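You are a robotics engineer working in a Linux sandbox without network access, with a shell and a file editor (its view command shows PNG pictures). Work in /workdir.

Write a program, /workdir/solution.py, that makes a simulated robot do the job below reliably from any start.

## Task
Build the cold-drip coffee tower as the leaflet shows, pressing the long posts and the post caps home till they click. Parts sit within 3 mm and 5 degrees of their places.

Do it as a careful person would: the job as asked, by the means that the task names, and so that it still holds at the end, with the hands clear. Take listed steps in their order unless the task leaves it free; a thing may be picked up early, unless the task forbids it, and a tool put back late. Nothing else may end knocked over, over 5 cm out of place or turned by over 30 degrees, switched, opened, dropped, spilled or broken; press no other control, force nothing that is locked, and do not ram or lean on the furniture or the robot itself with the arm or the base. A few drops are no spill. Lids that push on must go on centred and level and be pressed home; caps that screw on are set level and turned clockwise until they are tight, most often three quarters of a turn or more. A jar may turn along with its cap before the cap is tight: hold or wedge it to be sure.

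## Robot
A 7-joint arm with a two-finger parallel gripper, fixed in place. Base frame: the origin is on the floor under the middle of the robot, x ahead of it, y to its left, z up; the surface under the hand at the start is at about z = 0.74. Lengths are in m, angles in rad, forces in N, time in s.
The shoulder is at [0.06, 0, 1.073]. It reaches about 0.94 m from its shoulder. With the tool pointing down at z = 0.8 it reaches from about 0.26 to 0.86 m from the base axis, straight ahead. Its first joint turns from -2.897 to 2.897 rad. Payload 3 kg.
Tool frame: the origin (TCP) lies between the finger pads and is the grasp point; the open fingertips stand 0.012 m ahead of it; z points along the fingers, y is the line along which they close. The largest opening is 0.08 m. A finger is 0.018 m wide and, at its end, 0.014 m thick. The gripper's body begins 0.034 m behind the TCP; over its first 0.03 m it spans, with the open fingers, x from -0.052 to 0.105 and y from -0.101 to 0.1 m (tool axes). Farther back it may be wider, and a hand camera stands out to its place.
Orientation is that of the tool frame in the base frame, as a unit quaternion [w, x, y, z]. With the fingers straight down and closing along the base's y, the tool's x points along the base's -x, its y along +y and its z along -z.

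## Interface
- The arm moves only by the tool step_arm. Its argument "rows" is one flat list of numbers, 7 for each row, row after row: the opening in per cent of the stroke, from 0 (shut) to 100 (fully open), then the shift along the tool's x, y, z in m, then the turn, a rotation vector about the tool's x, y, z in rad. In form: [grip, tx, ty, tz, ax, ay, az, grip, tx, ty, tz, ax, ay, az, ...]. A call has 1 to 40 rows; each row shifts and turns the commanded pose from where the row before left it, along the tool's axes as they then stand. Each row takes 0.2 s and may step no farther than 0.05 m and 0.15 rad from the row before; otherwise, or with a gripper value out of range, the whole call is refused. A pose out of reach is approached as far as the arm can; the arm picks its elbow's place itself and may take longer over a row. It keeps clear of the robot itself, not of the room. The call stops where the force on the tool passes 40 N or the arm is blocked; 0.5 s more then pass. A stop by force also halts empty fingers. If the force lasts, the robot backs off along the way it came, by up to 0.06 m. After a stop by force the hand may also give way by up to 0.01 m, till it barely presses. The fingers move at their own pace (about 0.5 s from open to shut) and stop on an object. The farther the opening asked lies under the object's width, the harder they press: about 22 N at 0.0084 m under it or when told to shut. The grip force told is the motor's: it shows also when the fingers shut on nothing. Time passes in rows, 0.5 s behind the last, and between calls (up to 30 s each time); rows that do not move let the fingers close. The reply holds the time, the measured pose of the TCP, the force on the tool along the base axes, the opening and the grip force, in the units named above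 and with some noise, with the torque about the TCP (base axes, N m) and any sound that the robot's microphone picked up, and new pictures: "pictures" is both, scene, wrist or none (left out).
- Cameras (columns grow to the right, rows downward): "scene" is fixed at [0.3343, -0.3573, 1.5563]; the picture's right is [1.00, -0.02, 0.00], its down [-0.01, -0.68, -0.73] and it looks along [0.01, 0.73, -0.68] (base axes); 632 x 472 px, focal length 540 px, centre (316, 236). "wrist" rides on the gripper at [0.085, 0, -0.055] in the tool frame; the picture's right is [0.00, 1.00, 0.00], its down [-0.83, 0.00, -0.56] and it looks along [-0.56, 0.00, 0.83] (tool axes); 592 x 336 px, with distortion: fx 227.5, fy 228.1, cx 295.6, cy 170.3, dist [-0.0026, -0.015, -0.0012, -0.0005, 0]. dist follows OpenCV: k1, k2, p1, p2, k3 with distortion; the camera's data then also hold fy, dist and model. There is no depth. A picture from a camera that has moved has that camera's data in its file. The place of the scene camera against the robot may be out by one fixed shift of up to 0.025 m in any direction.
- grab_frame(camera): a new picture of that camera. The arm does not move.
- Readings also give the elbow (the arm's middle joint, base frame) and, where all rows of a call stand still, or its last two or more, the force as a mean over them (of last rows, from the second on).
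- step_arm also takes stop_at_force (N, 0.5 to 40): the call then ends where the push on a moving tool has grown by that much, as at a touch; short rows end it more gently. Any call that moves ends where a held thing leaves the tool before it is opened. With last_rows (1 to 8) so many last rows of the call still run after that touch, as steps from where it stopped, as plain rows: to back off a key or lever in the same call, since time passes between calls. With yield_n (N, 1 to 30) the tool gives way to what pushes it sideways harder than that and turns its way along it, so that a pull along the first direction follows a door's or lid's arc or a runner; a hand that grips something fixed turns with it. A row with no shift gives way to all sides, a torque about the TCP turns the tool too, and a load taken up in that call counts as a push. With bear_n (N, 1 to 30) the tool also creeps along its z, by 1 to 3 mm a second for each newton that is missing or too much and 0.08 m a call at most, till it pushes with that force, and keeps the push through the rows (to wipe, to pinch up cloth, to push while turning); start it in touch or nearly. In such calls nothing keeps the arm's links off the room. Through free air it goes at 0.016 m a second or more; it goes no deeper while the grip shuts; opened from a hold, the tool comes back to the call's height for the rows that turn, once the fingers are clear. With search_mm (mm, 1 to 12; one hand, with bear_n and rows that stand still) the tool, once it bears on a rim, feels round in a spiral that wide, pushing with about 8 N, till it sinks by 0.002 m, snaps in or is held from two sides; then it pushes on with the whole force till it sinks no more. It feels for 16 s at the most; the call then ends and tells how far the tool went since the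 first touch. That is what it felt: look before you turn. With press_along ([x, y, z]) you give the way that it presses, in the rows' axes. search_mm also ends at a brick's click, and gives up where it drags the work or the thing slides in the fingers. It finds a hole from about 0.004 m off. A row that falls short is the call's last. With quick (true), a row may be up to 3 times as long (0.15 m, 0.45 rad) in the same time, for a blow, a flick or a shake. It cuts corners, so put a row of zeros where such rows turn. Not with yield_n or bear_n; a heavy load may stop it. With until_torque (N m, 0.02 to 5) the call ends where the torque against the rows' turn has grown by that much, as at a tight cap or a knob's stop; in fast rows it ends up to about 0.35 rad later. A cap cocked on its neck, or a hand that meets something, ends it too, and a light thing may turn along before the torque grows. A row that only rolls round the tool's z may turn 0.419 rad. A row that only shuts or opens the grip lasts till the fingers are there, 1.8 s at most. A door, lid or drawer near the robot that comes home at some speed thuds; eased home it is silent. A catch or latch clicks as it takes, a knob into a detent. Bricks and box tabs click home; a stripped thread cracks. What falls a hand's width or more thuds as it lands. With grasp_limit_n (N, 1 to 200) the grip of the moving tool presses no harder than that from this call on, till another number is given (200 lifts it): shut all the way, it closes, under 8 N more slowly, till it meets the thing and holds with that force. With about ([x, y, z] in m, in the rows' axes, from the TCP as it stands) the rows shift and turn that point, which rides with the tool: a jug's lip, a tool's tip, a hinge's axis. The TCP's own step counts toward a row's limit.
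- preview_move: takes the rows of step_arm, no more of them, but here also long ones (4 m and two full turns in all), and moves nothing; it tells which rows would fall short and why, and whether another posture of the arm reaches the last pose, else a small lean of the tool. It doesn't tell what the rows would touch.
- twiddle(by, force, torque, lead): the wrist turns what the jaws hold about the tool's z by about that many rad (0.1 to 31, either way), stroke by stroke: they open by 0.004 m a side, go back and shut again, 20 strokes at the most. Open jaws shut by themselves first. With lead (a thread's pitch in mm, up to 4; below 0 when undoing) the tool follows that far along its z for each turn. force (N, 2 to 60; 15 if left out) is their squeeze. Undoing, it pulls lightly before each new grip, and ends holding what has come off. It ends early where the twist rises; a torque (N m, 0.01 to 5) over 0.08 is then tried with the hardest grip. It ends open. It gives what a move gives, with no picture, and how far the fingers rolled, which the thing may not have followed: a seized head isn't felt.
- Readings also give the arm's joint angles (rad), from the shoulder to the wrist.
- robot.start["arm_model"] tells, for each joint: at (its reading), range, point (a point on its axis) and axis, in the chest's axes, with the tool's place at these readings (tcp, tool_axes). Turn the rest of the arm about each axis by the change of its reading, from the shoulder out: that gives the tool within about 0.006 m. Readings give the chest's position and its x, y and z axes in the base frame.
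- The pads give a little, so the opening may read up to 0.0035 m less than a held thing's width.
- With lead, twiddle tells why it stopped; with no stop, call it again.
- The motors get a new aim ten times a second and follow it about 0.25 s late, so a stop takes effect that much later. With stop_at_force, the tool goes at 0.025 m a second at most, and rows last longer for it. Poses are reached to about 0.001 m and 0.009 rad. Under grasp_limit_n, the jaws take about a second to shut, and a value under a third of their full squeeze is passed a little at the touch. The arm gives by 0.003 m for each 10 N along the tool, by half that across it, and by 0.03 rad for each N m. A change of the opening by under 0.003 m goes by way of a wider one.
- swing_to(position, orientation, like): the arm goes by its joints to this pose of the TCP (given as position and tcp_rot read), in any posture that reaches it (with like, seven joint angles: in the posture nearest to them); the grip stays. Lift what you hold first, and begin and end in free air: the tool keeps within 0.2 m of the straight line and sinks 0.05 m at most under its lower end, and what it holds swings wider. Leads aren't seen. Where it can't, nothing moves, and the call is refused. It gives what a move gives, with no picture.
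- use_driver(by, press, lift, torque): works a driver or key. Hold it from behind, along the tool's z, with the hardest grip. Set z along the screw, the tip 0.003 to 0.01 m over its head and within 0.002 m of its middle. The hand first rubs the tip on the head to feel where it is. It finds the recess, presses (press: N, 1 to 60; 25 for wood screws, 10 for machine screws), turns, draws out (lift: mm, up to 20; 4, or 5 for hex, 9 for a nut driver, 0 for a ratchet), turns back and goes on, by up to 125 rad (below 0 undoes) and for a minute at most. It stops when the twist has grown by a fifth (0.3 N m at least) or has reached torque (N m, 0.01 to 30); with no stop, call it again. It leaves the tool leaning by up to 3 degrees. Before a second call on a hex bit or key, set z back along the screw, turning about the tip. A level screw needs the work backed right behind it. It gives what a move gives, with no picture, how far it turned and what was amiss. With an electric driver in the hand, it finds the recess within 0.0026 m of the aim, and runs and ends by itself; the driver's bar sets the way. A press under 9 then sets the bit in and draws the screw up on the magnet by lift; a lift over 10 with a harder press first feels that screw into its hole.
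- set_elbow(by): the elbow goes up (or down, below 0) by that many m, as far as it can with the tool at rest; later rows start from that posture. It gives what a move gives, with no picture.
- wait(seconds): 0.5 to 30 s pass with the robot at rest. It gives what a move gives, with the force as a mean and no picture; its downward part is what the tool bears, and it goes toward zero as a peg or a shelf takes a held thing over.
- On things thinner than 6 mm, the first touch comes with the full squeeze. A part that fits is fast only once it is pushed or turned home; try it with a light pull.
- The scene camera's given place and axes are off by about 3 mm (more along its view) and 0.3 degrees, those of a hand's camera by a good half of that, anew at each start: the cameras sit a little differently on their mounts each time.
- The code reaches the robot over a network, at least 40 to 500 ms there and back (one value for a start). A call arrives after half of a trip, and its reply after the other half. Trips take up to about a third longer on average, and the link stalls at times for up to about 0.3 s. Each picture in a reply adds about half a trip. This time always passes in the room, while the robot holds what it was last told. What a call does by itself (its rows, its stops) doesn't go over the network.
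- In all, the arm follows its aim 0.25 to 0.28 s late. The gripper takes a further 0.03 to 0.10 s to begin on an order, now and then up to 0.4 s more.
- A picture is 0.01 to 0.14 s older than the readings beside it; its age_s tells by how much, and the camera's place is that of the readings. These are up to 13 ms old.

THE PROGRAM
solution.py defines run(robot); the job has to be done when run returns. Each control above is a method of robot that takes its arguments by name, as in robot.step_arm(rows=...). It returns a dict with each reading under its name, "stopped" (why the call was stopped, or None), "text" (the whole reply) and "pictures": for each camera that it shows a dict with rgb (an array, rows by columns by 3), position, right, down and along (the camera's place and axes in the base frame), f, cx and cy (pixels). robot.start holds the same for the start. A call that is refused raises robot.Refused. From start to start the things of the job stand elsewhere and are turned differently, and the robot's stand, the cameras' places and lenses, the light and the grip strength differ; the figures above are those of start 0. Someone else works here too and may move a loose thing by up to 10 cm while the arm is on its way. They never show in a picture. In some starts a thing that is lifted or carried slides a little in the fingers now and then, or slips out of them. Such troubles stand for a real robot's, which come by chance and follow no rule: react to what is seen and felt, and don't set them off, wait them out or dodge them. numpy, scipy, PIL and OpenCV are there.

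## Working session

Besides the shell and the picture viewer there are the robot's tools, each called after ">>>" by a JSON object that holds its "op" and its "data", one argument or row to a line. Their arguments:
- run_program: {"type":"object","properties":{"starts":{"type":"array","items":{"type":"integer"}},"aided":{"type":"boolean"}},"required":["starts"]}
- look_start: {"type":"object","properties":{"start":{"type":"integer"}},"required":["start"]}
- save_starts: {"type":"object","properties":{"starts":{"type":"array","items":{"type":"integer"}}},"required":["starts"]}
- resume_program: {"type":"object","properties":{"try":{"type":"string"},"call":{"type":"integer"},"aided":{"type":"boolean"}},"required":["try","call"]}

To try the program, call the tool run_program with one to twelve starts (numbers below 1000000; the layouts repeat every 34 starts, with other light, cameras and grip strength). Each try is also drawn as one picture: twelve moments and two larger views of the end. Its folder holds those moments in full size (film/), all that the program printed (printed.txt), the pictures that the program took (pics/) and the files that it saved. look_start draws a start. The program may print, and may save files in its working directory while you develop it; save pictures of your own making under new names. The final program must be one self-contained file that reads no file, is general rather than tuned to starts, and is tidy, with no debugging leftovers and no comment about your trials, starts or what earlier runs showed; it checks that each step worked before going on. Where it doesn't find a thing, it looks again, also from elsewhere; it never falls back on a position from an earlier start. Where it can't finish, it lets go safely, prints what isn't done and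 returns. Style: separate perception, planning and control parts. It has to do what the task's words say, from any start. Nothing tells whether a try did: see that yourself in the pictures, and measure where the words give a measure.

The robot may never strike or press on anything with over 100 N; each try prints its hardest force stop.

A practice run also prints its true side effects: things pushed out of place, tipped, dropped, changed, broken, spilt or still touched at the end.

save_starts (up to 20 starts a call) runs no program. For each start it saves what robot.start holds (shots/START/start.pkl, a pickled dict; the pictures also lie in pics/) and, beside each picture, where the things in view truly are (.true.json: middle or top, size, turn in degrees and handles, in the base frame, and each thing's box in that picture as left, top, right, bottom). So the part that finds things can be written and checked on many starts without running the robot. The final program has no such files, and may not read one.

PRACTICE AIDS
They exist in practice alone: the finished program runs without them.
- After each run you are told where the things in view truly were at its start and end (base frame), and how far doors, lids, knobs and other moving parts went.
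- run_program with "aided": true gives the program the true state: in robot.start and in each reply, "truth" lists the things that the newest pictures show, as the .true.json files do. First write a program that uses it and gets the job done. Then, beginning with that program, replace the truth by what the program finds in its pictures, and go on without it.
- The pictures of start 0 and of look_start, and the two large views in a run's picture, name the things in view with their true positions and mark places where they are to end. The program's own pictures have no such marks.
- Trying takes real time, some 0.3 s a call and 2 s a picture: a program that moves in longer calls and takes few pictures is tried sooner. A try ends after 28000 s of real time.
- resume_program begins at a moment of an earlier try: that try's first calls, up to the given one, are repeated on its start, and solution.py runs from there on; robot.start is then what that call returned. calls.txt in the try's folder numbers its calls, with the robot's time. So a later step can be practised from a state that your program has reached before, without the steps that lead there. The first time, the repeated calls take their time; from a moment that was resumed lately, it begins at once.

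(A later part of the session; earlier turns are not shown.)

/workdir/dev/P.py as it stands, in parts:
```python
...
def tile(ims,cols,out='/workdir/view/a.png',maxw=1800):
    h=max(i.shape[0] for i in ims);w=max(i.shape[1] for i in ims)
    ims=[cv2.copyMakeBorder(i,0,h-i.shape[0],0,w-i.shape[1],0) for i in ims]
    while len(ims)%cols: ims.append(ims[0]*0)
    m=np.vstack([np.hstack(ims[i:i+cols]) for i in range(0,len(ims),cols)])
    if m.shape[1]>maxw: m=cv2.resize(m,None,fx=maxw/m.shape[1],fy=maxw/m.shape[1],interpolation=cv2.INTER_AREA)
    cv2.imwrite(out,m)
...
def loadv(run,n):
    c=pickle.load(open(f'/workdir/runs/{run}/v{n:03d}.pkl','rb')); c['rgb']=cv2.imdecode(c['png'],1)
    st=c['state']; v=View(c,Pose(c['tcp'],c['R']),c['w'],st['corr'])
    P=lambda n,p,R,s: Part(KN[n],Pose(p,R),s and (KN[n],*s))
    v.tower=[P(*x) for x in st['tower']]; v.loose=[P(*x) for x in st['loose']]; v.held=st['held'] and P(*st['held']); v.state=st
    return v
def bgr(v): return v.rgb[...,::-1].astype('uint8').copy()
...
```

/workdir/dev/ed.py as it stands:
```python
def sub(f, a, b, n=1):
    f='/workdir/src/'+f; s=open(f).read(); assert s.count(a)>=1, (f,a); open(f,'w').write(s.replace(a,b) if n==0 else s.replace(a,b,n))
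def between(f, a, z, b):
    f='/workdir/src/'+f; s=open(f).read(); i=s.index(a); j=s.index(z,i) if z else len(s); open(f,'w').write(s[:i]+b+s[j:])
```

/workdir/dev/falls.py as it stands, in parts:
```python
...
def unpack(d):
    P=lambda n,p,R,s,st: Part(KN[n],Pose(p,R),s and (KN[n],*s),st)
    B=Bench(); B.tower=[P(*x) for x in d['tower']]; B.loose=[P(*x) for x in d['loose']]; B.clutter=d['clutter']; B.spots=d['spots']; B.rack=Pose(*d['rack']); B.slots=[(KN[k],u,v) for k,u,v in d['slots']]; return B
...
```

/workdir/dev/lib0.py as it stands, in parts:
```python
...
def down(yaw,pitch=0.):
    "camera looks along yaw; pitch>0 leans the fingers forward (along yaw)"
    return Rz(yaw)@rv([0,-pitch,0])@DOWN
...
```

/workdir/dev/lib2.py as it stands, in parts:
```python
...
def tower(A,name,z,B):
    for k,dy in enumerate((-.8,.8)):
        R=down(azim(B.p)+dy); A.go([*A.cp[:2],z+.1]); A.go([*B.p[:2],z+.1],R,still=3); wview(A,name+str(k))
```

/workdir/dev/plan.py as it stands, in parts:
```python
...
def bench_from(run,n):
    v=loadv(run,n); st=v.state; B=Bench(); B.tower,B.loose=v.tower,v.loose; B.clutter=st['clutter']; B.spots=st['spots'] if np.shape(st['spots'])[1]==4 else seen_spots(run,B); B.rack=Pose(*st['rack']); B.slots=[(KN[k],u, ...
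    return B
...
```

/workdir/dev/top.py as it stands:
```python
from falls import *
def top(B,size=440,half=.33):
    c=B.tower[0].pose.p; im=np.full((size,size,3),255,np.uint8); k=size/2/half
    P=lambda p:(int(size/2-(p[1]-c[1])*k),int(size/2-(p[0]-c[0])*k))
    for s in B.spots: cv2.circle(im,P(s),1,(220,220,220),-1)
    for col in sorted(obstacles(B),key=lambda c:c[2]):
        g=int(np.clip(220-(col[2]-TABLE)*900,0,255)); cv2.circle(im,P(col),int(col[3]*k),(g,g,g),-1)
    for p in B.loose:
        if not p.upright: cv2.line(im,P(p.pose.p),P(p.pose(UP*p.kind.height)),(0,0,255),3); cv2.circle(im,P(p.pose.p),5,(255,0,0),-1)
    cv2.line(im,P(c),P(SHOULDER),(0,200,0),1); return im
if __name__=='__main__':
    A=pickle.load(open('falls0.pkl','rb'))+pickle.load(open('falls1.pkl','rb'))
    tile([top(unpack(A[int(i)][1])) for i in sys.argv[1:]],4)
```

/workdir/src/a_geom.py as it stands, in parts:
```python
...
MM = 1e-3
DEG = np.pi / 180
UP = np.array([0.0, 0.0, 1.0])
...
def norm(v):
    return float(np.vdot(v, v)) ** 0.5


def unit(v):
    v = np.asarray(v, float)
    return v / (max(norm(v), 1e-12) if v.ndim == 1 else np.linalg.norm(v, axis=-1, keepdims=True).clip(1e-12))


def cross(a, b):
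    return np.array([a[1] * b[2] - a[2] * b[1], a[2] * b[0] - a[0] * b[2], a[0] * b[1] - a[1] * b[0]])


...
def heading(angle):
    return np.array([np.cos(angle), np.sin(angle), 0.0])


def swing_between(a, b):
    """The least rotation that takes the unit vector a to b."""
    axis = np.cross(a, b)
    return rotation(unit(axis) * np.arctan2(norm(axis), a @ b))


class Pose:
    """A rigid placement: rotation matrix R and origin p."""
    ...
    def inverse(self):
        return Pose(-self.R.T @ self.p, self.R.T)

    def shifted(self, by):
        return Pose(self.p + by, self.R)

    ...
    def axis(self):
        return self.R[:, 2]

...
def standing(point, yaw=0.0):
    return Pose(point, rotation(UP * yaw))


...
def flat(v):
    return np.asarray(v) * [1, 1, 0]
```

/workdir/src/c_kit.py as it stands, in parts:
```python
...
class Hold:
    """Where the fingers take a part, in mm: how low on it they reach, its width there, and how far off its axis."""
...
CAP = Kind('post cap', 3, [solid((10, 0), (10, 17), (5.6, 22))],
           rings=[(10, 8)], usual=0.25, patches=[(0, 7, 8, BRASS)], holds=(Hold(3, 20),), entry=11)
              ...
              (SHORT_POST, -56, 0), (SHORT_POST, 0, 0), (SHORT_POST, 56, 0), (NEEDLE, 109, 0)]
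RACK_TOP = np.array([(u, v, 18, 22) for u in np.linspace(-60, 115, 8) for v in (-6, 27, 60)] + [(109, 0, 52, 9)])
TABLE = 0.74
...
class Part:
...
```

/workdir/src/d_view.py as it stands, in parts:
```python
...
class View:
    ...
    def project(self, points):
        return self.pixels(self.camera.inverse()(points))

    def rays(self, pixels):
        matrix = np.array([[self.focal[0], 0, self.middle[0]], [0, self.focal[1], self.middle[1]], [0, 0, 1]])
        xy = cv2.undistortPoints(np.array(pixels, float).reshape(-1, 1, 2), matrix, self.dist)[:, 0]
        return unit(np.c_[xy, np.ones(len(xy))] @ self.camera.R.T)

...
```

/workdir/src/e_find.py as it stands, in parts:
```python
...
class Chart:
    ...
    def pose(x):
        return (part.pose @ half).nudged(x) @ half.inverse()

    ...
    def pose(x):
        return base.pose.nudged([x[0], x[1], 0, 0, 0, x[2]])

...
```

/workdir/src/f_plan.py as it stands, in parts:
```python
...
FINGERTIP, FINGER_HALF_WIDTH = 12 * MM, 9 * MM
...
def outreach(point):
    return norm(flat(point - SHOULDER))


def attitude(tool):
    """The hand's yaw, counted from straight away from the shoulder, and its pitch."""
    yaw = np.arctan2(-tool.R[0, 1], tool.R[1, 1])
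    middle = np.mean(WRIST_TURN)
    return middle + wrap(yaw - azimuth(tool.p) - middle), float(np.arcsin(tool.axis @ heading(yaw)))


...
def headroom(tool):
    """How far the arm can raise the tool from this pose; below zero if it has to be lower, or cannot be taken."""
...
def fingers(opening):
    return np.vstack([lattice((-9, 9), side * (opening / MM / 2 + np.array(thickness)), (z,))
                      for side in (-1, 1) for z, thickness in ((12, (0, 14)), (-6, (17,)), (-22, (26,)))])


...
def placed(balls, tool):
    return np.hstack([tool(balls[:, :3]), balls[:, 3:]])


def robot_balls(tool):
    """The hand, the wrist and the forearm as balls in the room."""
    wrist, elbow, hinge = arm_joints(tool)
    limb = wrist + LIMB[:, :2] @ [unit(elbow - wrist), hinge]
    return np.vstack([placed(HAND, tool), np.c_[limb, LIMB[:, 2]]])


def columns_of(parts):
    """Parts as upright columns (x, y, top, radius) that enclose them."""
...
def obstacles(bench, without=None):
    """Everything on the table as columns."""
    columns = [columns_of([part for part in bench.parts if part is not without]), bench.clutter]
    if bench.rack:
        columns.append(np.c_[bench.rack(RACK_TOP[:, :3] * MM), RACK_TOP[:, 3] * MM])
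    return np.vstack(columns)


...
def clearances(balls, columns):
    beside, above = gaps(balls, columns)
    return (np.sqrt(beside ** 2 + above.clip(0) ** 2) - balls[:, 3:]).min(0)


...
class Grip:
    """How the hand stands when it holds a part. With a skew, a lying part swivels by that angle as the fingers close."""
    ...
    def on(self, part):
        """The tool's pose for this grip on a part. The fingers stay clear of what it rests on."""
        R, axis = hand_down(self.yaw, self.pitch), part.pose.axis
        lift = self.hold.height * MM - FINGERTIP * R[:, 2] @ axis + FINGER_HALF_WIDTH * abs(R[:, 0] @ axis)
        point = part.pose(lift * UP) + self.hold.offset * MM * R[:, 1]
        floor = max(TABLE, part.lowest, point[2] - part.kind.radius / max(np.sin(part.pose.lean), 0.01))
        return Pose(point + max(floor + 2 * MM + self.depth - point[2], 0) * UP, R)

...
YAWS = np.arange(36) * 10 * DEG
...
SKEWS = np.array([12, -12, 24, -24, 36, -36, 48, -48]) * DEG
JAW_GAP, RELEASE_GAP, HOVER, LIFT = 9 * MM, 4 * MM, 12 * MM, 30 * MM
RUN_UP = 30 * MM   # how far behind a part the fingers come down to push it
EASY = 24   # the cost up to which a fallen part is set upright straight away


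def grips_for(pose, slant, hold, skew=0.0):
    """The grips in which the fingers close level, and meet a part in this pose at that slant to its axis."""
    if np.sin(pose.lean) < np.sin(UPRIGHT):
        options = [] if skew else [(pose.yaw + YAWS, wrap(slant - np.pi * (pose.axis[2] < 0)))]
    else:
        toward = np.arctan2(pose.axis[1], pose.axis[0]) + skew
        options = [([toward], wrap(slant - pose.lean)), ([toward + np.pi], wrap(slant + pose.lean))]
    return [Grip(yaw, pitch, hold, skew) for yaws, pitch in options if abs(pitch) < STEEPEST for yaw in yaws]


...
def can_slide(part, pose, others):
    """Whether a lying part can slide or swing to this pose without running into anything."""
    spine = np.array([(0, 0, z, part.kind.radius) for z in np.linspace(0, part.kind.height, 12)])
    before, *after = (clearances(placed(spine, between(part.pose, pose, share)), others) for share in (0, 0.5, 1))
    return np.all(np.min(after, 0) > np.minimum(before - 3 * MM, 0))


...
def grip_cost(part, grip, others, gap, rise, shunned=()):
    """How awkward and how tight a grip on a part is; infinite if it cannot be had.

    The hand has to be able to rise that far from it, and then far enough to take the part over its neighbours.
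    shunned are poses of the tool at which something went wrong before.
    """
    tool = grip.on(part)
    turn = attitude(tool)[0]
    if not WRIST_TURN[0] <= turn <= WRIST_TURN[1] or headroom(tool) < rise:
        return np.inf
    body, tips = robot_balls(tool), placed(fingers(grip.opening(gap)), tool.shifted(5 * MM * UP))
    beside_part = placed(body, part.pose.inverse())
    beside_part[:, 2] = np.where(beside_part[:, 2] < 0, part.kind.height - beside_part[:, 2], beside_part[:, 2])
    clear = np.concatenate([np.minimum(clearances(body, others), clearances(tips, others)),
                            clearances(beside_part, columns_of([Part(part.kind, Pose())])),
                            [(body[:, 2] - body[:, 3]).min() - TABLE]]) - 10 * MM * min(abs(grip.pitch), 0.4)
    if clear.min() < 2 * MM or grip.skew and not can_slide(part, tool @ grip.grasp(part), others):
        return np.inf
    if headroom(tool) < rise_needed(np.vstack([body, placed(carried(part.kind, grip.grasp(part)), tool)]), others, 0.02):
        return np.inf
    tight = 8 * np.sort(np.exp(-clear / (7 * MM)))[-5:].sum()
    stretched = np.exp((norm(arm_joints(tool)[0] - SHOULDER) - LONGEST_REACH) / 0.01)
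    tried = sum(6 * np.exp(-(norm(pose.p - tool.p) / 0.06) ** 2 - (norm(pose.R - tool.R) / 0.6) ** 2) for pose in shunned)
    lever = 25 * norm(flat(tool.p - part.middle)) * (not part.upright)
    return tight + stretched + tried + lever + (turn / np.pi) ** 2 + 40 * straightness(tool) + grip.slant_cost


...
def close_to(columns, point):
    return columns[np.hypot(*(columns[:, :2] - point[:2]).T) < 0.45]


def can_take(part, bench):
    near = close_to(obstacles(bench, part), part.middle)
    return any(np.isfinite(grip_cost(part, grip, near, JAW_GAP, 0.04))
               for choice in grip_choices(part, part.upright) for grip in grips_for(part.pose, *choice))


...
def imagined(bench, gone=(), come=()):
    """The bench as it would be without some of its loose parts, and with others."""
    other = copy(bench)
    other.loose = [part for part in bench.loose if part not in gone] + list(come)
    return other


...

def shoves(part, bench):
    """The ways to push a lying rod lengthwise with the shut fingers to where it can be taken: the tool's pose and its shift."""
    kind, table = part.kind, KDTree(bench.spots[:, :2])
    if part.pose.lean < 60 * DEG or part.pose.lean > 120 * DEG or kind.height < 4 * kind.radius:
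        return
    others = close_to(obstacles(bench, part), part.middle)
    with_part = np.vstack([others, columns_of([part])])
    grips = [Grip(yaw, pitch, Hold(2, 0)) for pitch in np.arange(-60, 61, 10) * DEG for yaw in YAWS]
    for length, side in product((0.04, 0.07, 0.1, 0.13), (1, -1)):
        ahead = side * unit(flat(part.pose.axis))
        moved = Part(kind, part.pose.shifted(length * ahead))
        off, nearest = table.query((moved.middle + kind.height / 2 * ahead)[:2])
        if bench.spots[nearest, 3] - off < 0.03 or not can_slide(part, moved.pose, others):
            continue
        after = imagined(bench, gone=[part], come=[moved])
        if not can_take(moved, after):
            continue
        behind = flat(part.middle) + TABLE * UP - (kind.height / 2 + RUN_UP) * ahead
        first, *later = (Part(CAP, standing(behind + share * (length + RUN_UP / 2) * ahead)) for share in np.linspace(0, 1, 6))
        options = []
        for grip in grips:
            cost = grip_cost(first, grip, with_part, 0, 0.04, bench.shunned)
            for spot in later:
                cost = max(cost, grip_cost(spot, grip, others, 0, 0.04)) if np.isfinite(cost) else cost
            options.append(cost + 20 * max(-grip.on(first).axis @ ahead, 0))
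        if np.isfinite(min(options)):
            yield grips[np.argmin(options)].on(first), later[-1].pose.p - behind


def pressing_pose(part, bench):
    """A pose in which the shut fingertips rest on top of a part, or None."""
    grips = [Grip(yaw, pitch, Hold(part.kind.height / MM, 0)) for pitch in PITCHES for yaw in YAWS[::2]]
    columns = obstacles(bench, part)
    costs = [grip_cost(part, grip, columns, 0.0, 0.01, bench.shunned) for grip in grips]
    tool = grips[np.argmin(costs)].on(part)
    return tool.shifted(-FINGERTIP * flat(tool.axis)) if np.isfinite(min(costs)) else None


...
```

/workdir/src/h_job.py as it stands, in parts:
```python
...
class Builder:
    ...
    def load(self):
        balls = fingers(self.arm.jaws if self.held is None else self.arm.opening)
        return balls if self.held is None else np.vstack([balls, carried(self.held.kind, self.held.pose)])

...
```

View /workdir/view/a.png

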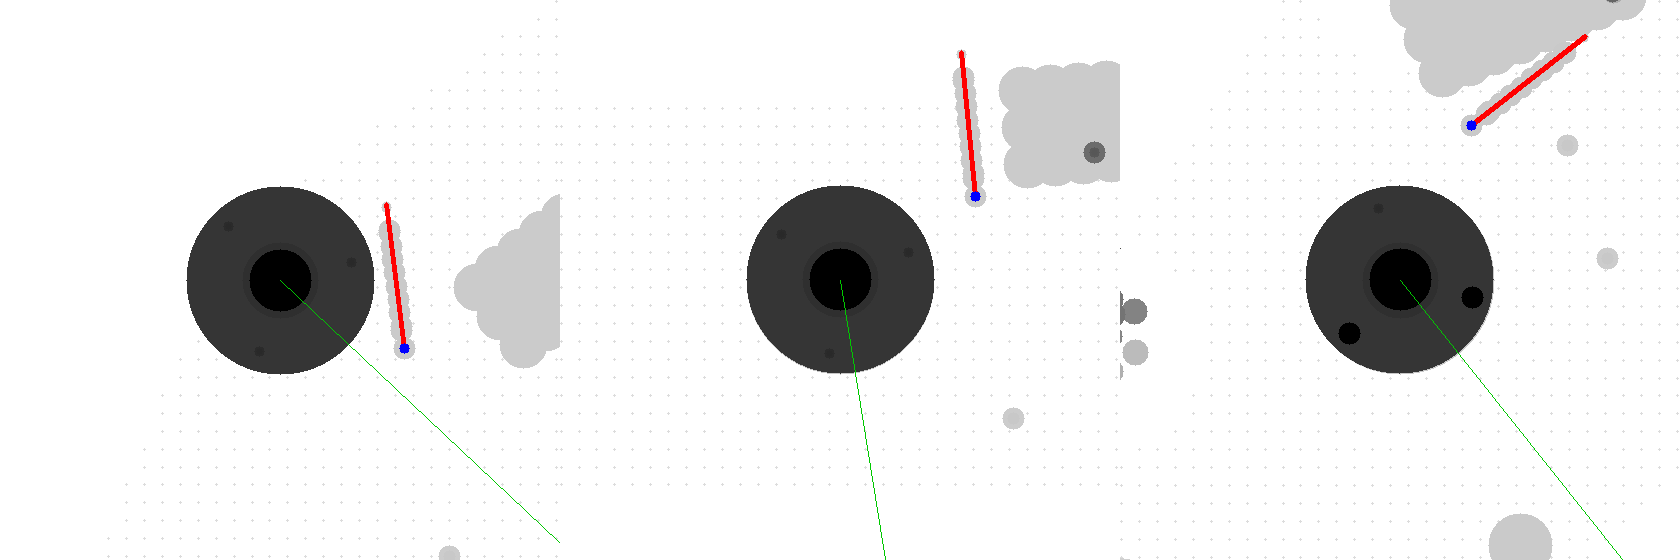

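```bash
cd /workdir/dev; python - <<'E'
import json,glob
for f in glob.glob('/workdir/shots/[0-3]/pics/*.true.json'):
    for t in json.load(open(f))['things']:
        if 'rack' in t['name'] or 'stand' in t['name'] or 'holder' in t['name']: print(t)
print({t['name'] for f in glob.glob('/workdir/shots/*/pics/*.true.json') for t in json.load(open(f))['things']})
E
cat > sh2.py <<'E'
from plan import *
ims=[]
for n in (100,101,102):
    v=loadv('032_start79',n); B=bench_from('032_start79',121); im=cv2.resize(bgr(v),None,fx=2,fy=2,interpolation=cv2.INTER_CUBIC)
    for u,w in product((-82,137),(-28,82)): cv2.circle(im,tuple((v.project(B.rack(np.array([u,w,18])*MM))*2+.5).astype(int)),3,(0,0,255),-1)
    c=(v.project(B.rack(np.array([20,10,18])*MM))*2).astype(int); ims.append(im[max(c[1]-260,0):c[1]+260,max(c[0]-290,0):c[0]+290])
tile(ims,3)
p=[p for p in B.loose if not p.upright][0]; print(B.rack.inverse()(p.pose([[0,0,0],[0,0,.129]]))*1e3)
E
python sh2.py
```

```text
{'round shelf', 'funnel lid', 'shower lid', 'long post', 'short post', 'flask lid', 'tower base', 'water flask', 'valve needle', 'glass carafe', 'post cap', 'grounds cylinder', 'filter disc'}
[[-54.44 -59.38  10.22]
 [ 70.31 -26.52  10.49]]
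```

View /workdir/view/a.png

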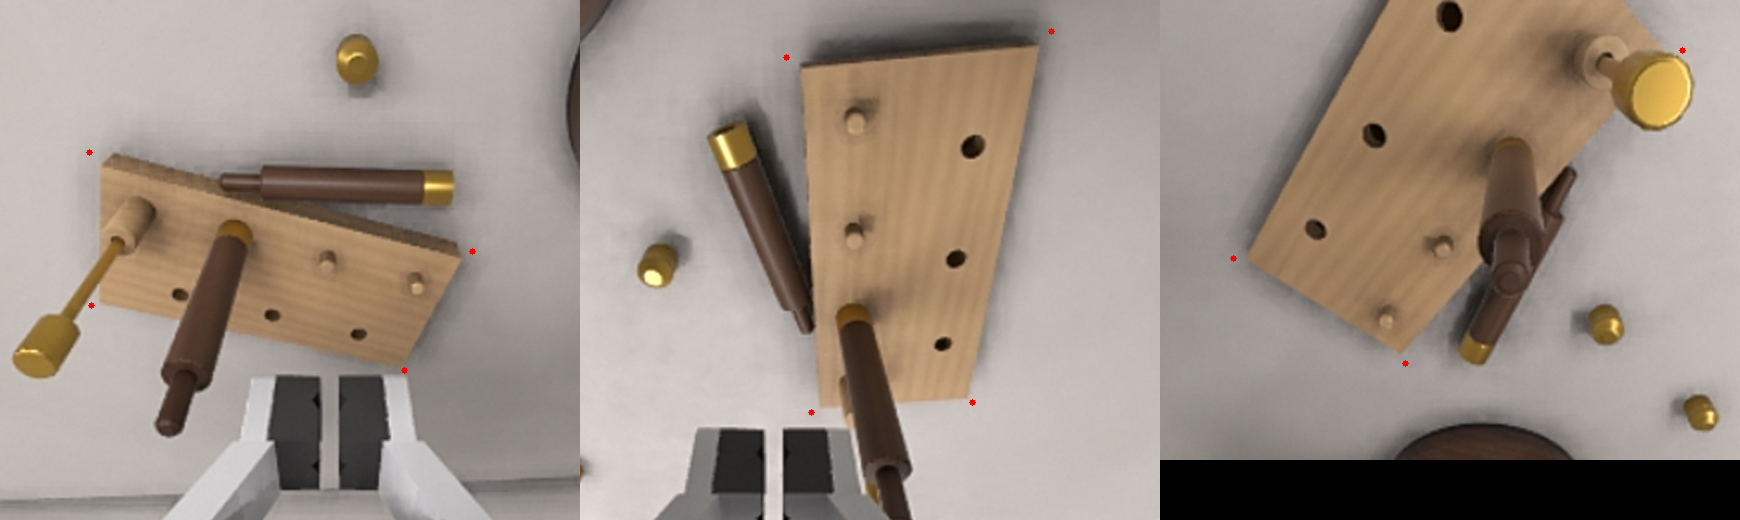

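```bash
cd /workdir/dev; cat > sh3.py <<'E'
from plan import *
B=bench_from('032_start79',121); ims=[]
for n in (100,101,102):
    v=loadv('032_start79',n); k=3
    u,w=np.meshgrid(np.arange(-95,150,1/k),np.arange(-40,95,1/k)); pts=B.rack(np.dstack([u,w,0*u+18])*MM)
    im=cv2.remap(bgr(v),v.project(pts).astype(np.float32),None,cv2.INTER_CUBIC)
    for x in range(-90,150,10): cv2.line(im,((x+95)*k,0),((x+95)*k,8+8*(x%50==0)),(0,0,255))
    for y in range(-40,95,10): cv2.line(im,(0,(y+40)*k),(8+8*(y%50==0),(y+40)*k),(0,0,255))
    cv2.rectangle(im,((-76+95)*k,(-20+40)*k),((130+95)*k,(76+40)*k),(0,255,0)); ims.append(im)
    im=im.copy()
    for h in (30,):
        for uu in (-56,0):
            ring=v.project(B.rack(np.array([(uu+4.5*np.cos(a),4.5*np.sin(a),h) for a in range(7)])*MM))
            q=v.rays(ring); P=v.camera.p+q*((TABLE+.018-v.camera.p[2])/q[:,2:]); P=B.rack.inverse()(P)/MM
            for p in P: cv2.circle(ims[-1],(int((p[0]+95)*k),int((p[1]+40)*k)),1,(255,0,0),-1)
tile(ims,2)
E
python sh3.py
```

```text
(no output)
```

View /workdir/view/a.png

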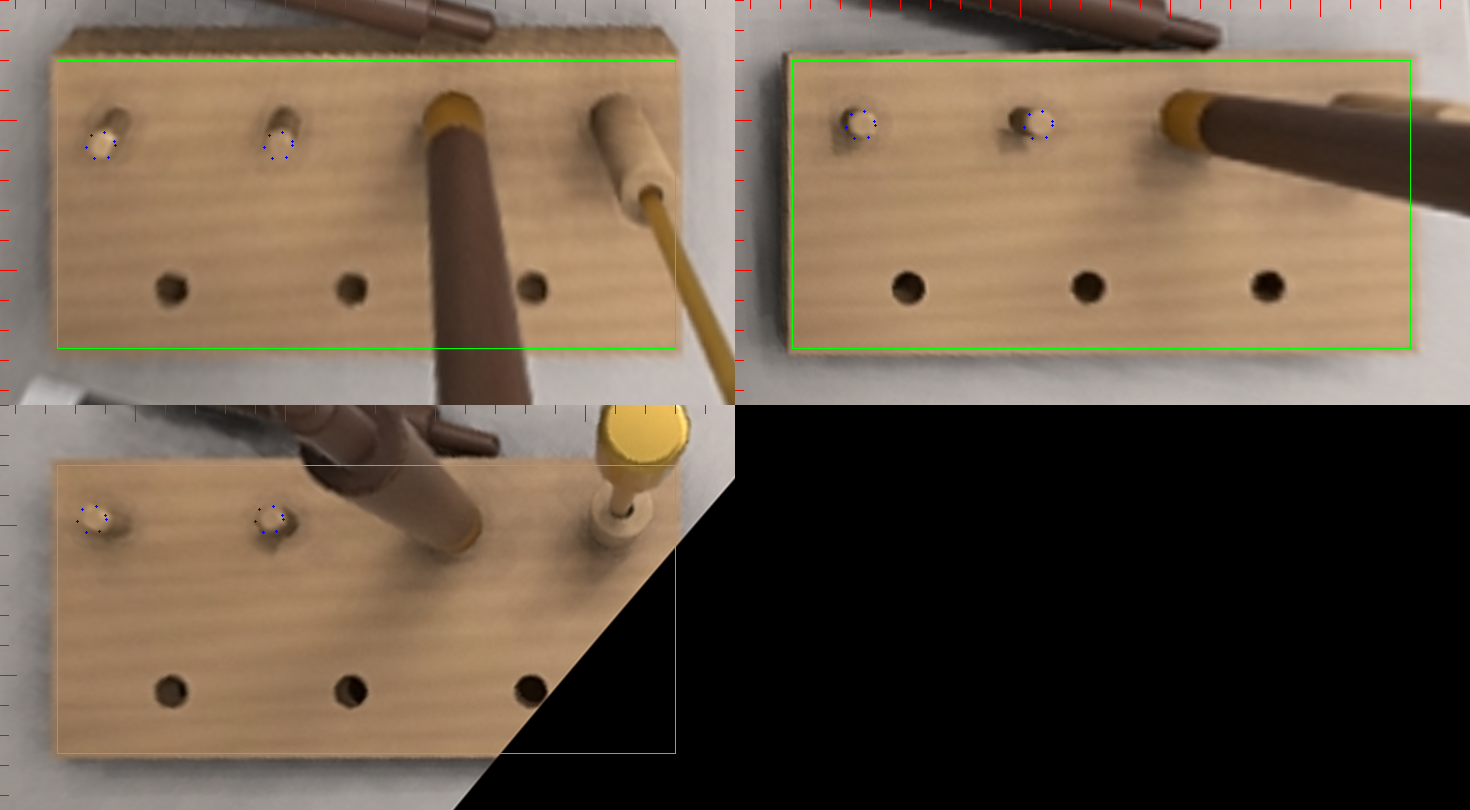

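```bash
cd /workdir/dev; python - <<'E'
from ed import *
between('c_kit.py','RACK_TOP = ','TABLE = ','''# The rack as upright columns (u, v, top, radius): its plate, the pins for the short posts and the boss for the needle.
RACK_TOP = np.array([*((u, 28, 18, 50) for u in np.linspace(-28, 82, 6)),
                     *((27 + u * (105 - r), 28 + v * (50 - r), 18, r) for u in (-1, 1) for v in (-1, 1) for r in (6, 20)),
                     *((u, 0, 30, 4.5) for u in (-56, 0, 56)), (109, 0, 52, 9)])
''')
sub('f_plan.py','JAW_GAP, RELEASE_GAP, HOVER, LIFT = 9 * MM, 4 * MM, 12 * MM, 30 * MM','RELEASE_GAP, HOVER, LIFT = 4 * MM, 12 * MM, 30 * MM')
sub('f_plan.py','def grips_for(','''def jaw_gap(part):
    """The room between a part and each finger on the way down. Fallen parts tend to lie close to other things."""
    return 9 * MM if part.upright else 4.5 * MM


def grips_for(''')
sub('f_plan.py','JAW_GAP','jaw_gap(part)',0)
sub('h_job.py','JAW_GAP','jaw_gap(part)',0)
between('f_plan.py','    clear = np.concatenate([np.minimum(','    if clear.min()','''    play = 10 * MM * min(abs(grip.pitch), 0.4)
    clear = np.concatenate([np.minimum(clearances(body, others) - play, clearances(tips, others)),
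                            clearances(beside_part, columns_of([Part(part.kind, Pose())])) - play,
                            [(body[:, 2] - body[:, 3]).min() - TABLE - play]])
''')
E
cat > takeable.py <<'E'
from falls import *
A=pickle.load(open('falls0.pkl','rb'))+pickle.load(open('falls1.pkl','rb'))
bad=[]
for i in range(int(sys.argv[1]),len(A),2):
    B=unpack(A[i][1]); p=B.loose[-1]
    if can_take(p,B): continue
    B2=imagined(B,gone=[q for q in B.loose if q is not p and (q.kind is p.kind or q.kind.stands)])
    if not can_take(p,B2): bad.append(i); print(i,p.kind.name,'r %.2f lean %.0f'%(outreach(p.middle),p.pose.lean/DEG),'d %.0f'%(1e3*norm(flat(p.middle-B.tower[0].pose.p))),flush=True)
print(len(A),bad)
E
export OMP_NUM_THREADS=1; time (python takeable.py 0 & python takeable.py 1; wait);  python fall.py 032_start79:121:13
```

```text
16 short post r 0.44 lean 90 d 104
23 short post r 0.65 lean 90 d 149
28 short post r 0.67 lean 90 d 100
27 short post r 0.63 lean 90 d 96
33 short post r 0.70 lean 90 d 103
166 short post r 0.87 lean 100 d 181
113 short post r 0.68 lean 90 d 125
190 short post r 0.52 lean 90 d 114
125 short post r 0.61 lean 90 d 101
202 short post r 0.69 lean 90 d 99
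204 [16, 28, 166, 190, 202]
204 [23, 27, 33, 113, 125]
032_start79:121:13 [('short post', 89)]
    LAY shpo:-26>-26h4/25, STAND shpo:-26>64h108/15 |  | 10s
real	0m14.381s
user	0m26.535s
sys	0m0.069s
```

```bash
cd /workdir/dev; python - <<'E'
from ed import *
between('f_plan.py','def shoves(','def pressing_pose','''def shoved(part, end, shift):
    """A lying rod after the point at that height on it has been pushed level: it swings about a point near its other end."""
    pushed = part.pose(UP * end)
    pivot = pushed + 1.4 * (part.middle - pushed)
    turn = swing_between(unit(flat(pushed - pivot)), unit(flat(pushed + shift - pivot)))
    return Part(part.kind, Pose(pushed + shift + turn @ (part.pose.p - pushed), turn @ part.pose.R))


def shoves(part, bench):
    """The ways to push one end of a lying rod with the shut fingers so that it can be taken: the tool's pose and its shift."""
    kind, table = part.kind, KDTree(bench.spots[:, :2])
    if np.sin(part.pose.lean) < 0.9 or kind.height < 4 * kind.radius:
        return
    others = close_to(obstacles(bench, part), part.middle)
    with_part = np.vstack([others, columns_of([part])])
    grips = [Grip(yaw, pitch, Hold(2, 0)) for pitch in np.arange(-60, 61, 10) * DEG for yaw in YAWS]
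    lengthwise = np.arctan2(part.pose.axis[1], part.pose.axis[0])
    pushes = [(end, heading(lengthwise + back + turn * DEG)) for turn in (0, 90, -90)
              for end, back in ((10 * MM, 0), (kind.height - 10 * MM, np.pi))]
    for length, (end, ahead) in product((0.02, 0.04, 0.06, 0.09), pushes):
        moved = shoved(part, end, length * ahead)
        off, nearest = table.query((moved.middle + 0.05 * ahead)[:2])
        if bench.spots[nearest, 3] - off < 0.03 or not can_take(moved, imagined(bench, gone=[part], come=[moved])):
            continue
        for run_up in np.arange(22, 35, 4) * MM:
            behind, shift = flat(part.pose(UP * end)) + TABLE * UP - run_up * ahead, (length + run_up - 15 * MM) * ahead
            first, *later = (Part(CAP, standing(behind + share * shift)) for share in np.linspace(0, 1, 5))
            costs = np.array([grip_cost(first, grip, with_part, 0, 0.04, bench.shunned) for grip in grips])
            for spot in later:
                costs = [max(cost, grip_cost(spot, grip, others, 0, 0.04)) if cost < np.inf else cost
                         for cost, grip in zip(costs, grips)]
            if min(costs) < np.inf:
                yield grips[np.argmin(costs)].on(first), shift
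                break


''')
sub('f_plan.py',"RUN_UP = 30 * MM   # how far behind a part the fingers come down to push it\n","")
E
cat > sh1.py <<'E'
from top import *
A=pickle.load(open('falls0.pkl','rb'))+pickle.load(open('falls1.pkl','rb')); ims=[]
for i in eval(sys.argv[1]):
    B=unpack(A[i][1]); p=B.loose[-1]; B=imagined(B,gone=[q for q in B.loose if q is not p and (q.kind is p.kind)]); t=time.time()
    w=next(shoves(p,B),None); im=top(B,360,.25); c=B.tower[0].pose.p; k=360/2/.25; P=lambda p:(int(180-(p[1]-c[1])*k),int(180-(p[0]-c[0])*k))
    print(i,w and 'pitch %.0f len %.0f'%(attitude(w[0])[1]/DEG,norm(w[1])*1e3),'%.0fs'%(time.time()-t))
    if w: cv2.arrowedLine(im,P(w[0].p),P(w[0].p+w[1]),(255,0,255),2); cv2.polylines(im,[np.array([P(w[0](np.array(q)*MM)) for q in [(0,-101,-34),(0,101,-34),(0,101,-95),(0,0,-245),(0,-101,-95)]])],True,(0,150,255))
    cv2.putText(im,str(i),(5,20),0,.6,0); ims.append(im)
tile(ims,5)
E
OMP_NUM_THREADS=1 python sh1.py "[16, 28, 166, 190, 202,23, 27, 33, 113, 125]"
```

```text
16 None 18s
28 None 12s
166 None 1s
190 None 16s
202 None 5s
23 pitch -20 len 27 0s
27 None 15s
33 None 15s
113 None 10s
125 None 17s
```

View /workdir/view/a.png

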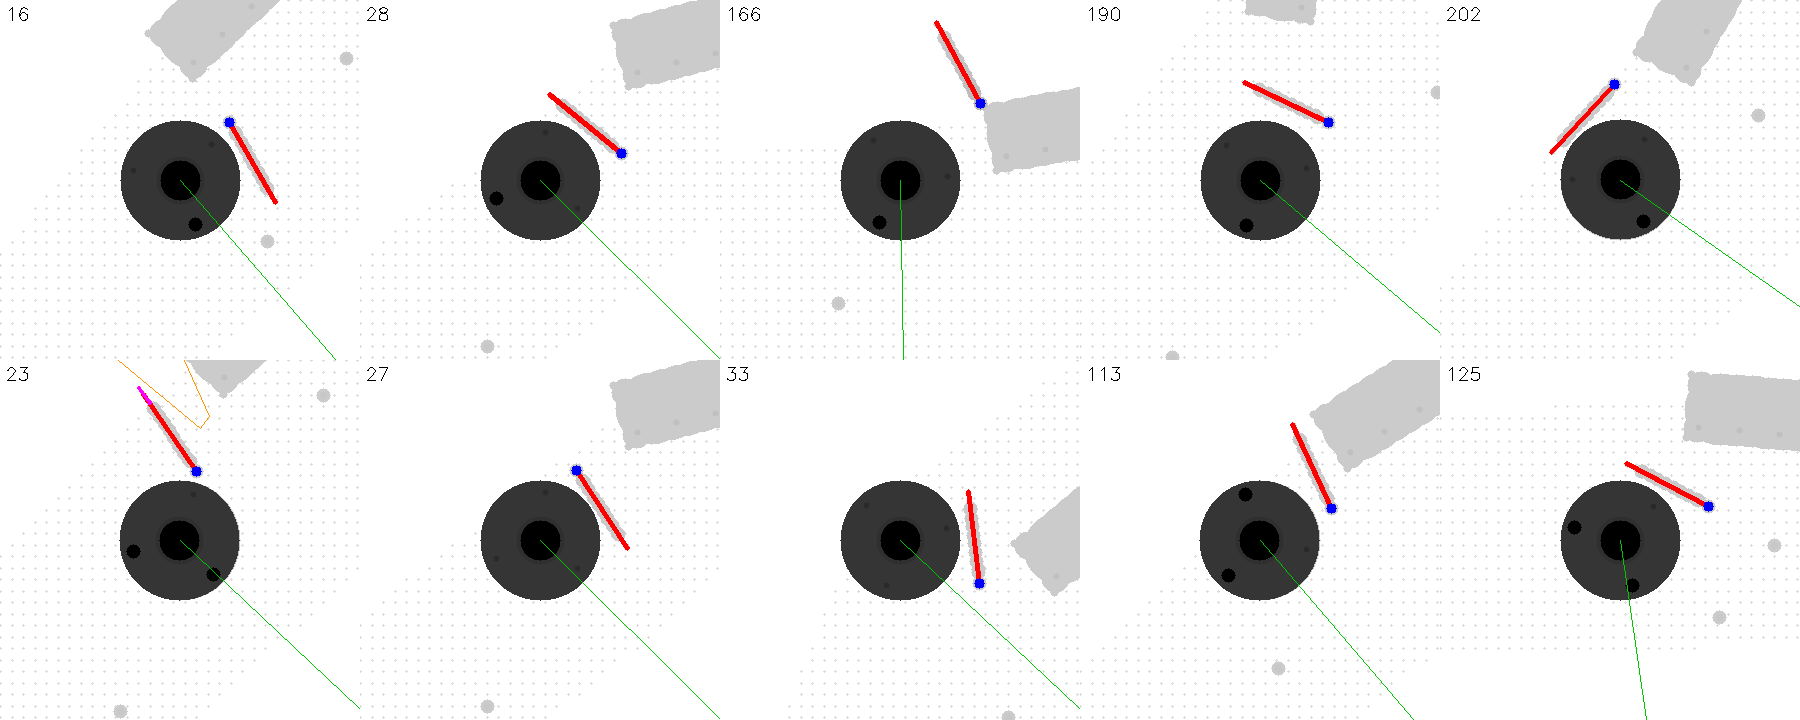

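```bash
cd /workdir/dev; cat > sh4.py <<'E'
from top import *
A=pickle.load(open('falls0.pkl','rb'))+pickle.load(open('falls1.pkl','rb'))
def shoved2(part,end,shift,others):
    free=shoved(part,end,shift); at=free.pose(UP*end)
    spine=np.array([(0,0,z,part.kind.radius) for z in np.linspace(0,part.kind.height,12)])
    least=np.minimum(clearances(placed(spine,part.pose),others)-3*MM,-MM)
    for a in sorted(np.arange(-60,61,3)*DEG,key=abs):
        pose=standing(at,a)@standing(-at)@free.pose
        if np.all(clearances(placed(spine,pose),others)>least): return Part(part.kind,pose)
for i in eval(sys.argv[1]):
    B=unpack(A[i][1]); part=B.loose[-1]; bench=imagined(B,gone=[q for q in B.loose if q is not part and (q.kind is part.kind)]); kind=part.kind
    others = close_to(obstacles(bench, part), part.middle); with_part = np.vstack([others, columns_of([part])])
    grips = [Grip(yaw, pitch, Hold(2, 0)) for pitch in np.arange(-60, 61, 10) * DEG for yaw in YAWS]
    lengthwise = np.arctan2(part.pose.axis[1], part.pose.axis[0]); print(i)
    for end, back in ((10 * MM, 0), (kind.height - 10 * MM, np.pi)):
      for turn in (0,90,-90):
        ahead=heading(lengthwise + back + turn * DEG); o=[]
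        for length in (.02,.04,.06,.09):
            m=shoved2(part,end,length*ahead,others); o.append('x' if m is None else 'T' if can_take(m,imagined(bench,gone=[part],come=[m])) else '.')
        p0=flat(part.pose(UP * end)) + TABLE * UP
        ok=[np.array([np.isfinite(grip_cost(Part(CAP,standing(p0+d*ahead)),g,with_part if d<-.02 else others,0,.04)) for g in grips]) for d in (-.028,.005,.025,.045)]
        print('  end %.0f turn %d %s'%(end*1e3,turn,'inward' if turn and ahead@(bench.tower[0].pose.p-p0)>0 else ''),''.join(o),[int(k.sum()) for k in ok],[int(k.sum()) for k in np.cumprod(ok,0)])
E
OMP_NUM_THREADS=1 python sh4.py "[16, 28, 190, 202]" > /tmp/a &  OMP_NUM_THREADS=1 python sh4.py "[27, 33, 113, 125]" >/tmp/b; wait; cat /tmp/a /tmp/b
```

```text
16
  end 10 turn 0  TTTT [0, 0, 0, 0] [0, 0, 0, 0]
  end 10 turn 90  .TTT [0, 0, 1, 15] [0, 0, 0, 0]
  end 10 turn -90 inward xxxx [0, 0, 0, 0] [0, 0, 0, 0]
  end 119 turn 0  .... [17, 3, 0, 0] [17, 2, 0, 0]
  end 119 turn 90 inward ..xx [33, 1, 0, 0] [33, 1, 0, 0]
  end 119 turn -90  TTTT [0, 12, 33, 52] [0, 0, 0, 0]
28
  end 10 turn 0  .... [0, 0, 0, 0] [0, 0, 0, 0]
  end 10 turn 90 inward .xxx [2, 0, 0, 0] [2, 0, 0, 0]
  end 10 turn -90  .TTT [0, 0, 7, 20] [0, 0, 0, 0]
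  end 119 turn 0  .TTT [0, 0, 0, 0] [0, 0, 0, 0]
  end 119 turn 90  ...T [0, 0, 1, 6] [0, 0, 0, 0]
  end 119 turn -90 inward .xxx [0, 0, 0, 0] [0, 0, 0, 0]
190
  end 10 turn 0  ...T [0, 0, 0, 0] [0, 0, 0, 0]
  end 10 turn 90 inward .xxx [6, 0, 0, 0] [6, 0, 0, 0]
  end 10 turn -90  .TTT [0, 0, 14, 30] [0, 0, 0, 0]
  end 119 turn 0  ...T [7, 0, 0, 0] [7, 0, 0, 0]
  end 119 turn 90  .TTx [0, 2, 11, 26] [0, 0, 0, 0]
  end 119 turn -90 inward ..xx [9, 0, 0, 0] [9, 0, 0, 0]
202
  end 10 turn 0  ..TT [0, 0, 0, 0] [0, 0, 0, 0]
  end 10 turn 90 inward ..xx [0, 0, 0, 0] [0, 0, 0, 0]
  end 10 turn -90  TTTT [0, 0, 3, 5] [0, 0, 0, 0]
  end 119 turn 0  TTTT [0, 0, 0, 0] [0, 0, 0, 0]
  end 119 turn 90  .... [0, 0, 0, 0] [0, 0, 0, 0]
  end 119 turn -90 inward xxxx [0, 0, 0, 0] [0, 0, 0, 0]
27
  end 10 turn 0  .TTT [0, 0, 0, 0] [0, 0, 0, 0]
  end 10 turn 90  .TTx [0, 0, 2, 8] [0, 0, 0, 0]
  end 10 turn -90 inward xxxx [0, 0, 0, 0] [0, 0, 0, 0]
  end 119 turn 0  .... [8, 0, 0, 0] [8, 0, 0, 0]
  end 119 turn 90 inward .xxx [24, 0, 0, 0] [24, 0, 0, 0]
  end 119 turn -90  TTTT [0, 0, 20, 41] [0, 0, 0, 0]
33
  end 10 turn 0  .... [0, 0, 0, 0] [0, 0, 0, 0]
  end 10 turn 90 inward .xxx [19, 0, 0, 0] [19, 0, 0, 0]
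  end 10 turn -90  T..x [0, 2, 28, 39] [0, 0, 0, 0]
  end 119 turn 0  TTTT [0, 0, 0, 0] [0, 0, 0, 0]
  end 119 turn 90  .TTT [0, 0, 17, 37] [0, 0, 0, 0]
  end 119 turn -90 inward Txxx [17, 0, 0, 0] [17, 0, 0, 0]
113
  end 10 turn 0  .... [0, 0, 0, 0] [0, 0, 0, 0]
  end 10 turn 90 inward xxxx [4, 0, 0, 0] [4, 0, 0, 0]
  end 10 turn -90  ..T. [0, 0, 5, 17] [0, 0, 0, 0]
  end 119 turn 0  .... [5, 6, 2, 2] [5, 2, 0, 0]
  end 119 turn 90  xxxx [1, 9, 0, 0] [1, 1, 0, 0]
  end 119 turn -90 inward .... [0, 5, 1, 0] [0, 0, 0, 0]
125
  end 10 turn 0  ..TT [0, 0, 0, 0] [0, 0, 0, 0]
  end 10 turn 90 inward ..xx [2, 0, 0, 0] [2, 0, 0, 0]
  end 10 turn -90  TTTx [0, 0, 5, 13] [0, 0, 0, 0]
  end 119 turn 0  .TTT [0, 0, 0, 0] [0, 0, 0, 0]
  end 119 turn 90  .... [0, 0, 0, 0] [0, 0, 0, 0]
  end 119 turn -90 inward xxxx [0, 0, 0, 0] [0, 0, 0, 0]
```

```bash
cd /workdir/dev; python - <<'E'
from ed import *
between('f_plan.py','def shoved(','def pressing_pose','''def clear_sideways(tool, lower, whole):
    """Whether the hand can get to this pose from the side with shut fingers. lower leaves out the shelves and their load."""
    body = robot_balls(tool)
    high = body[body[:, 2] + body[:, 3] > TABLE + 0.16]
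    return (headroom(tool) > 0 and clearances(placed(fingers(0), tool), lower).min() > 1 * MM
            and min(clearances(body, lower).min(), clearances(high, whole).min()) > 6 * MM)


def shoves(part, bench):
    """The ways to push a lying rod lengthwise with the shut fingers so that it can be taken: the tool's pose and its shift."""
    kind, table = part.kind, KDTree(bench.spots[:, :2])
    if np.sin(part.pose.lean) < 0.9 or kind.height < 4 * kind.radius:
        return
    stump = copy(bench)
    stump.tower = [other for other in bench.tower if other.pose.p[2] < TABLE + 0.16]
    lower, whole, with_part = obstacles(stump, part), obstacles(bench, part), obstacles(bench)
    grips = [Grip(yaw, pitch, Hold(2, 0)) for pitch in np.arange(-42, 43, 7) * DEG for yaw in YAWS]
    for length, side in product(np.arange(20, 140, 15) * MM, (1, -1)):
        ahead = side * unit(flat(part.pose.axis))
        moved = Part(kind, part.pose.shifted(length * ahead))
        off, nearest = table.query((moved.middle + 0.03 * ahead)[:2])
        if (bench.spots[nearest, 3] - off < 0.03 or not can_slide(part, moved.pose, lower)
                or not can_take(moved, imagined(bench, gone=[part], come=[moved]))):
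            continue
        for run_up, aside in product(np.array([26, 45, 65]) * MM, np.array([0, 6, -6]) * MM):
            spot = Part(CAP, standing(flat(part.middle) + TABLE * UP - (kind.height / 2 + run_up) * ahead + aside * cross(UP, ahead)))
            costs = [grip_cost(spot, grip, with_part, 0, 0.04, bench.shunned) for grip in grips]
            shift = (length + run_up - FINGERTIP) * ahead
            for index in np.argsort(costs)[:np.isfinite(costs).sum()]:
                tool = grips[index].on(spot)
                if all(clear_sideways(tool.shifted(share * shift), lower, whole) for share in np.linspace(1, 0, 12)):
                    yield tool, shift
                    break


''')
E
OMP_NUM_THREADS=1 python sh1.py "[16, 28, 166, 190, 202,23, 27, 33, 113, 125]"
```

```text
16 None 19s
28 None 16s
166 None 0s
190 pitch -28 len 79 7s
202 None 0s
23 None 0s
27 None 17s
33 pitch 28 len 34 1s
113 pitch -28 len 124 4s
125 pitch -35 len 64 5s
```

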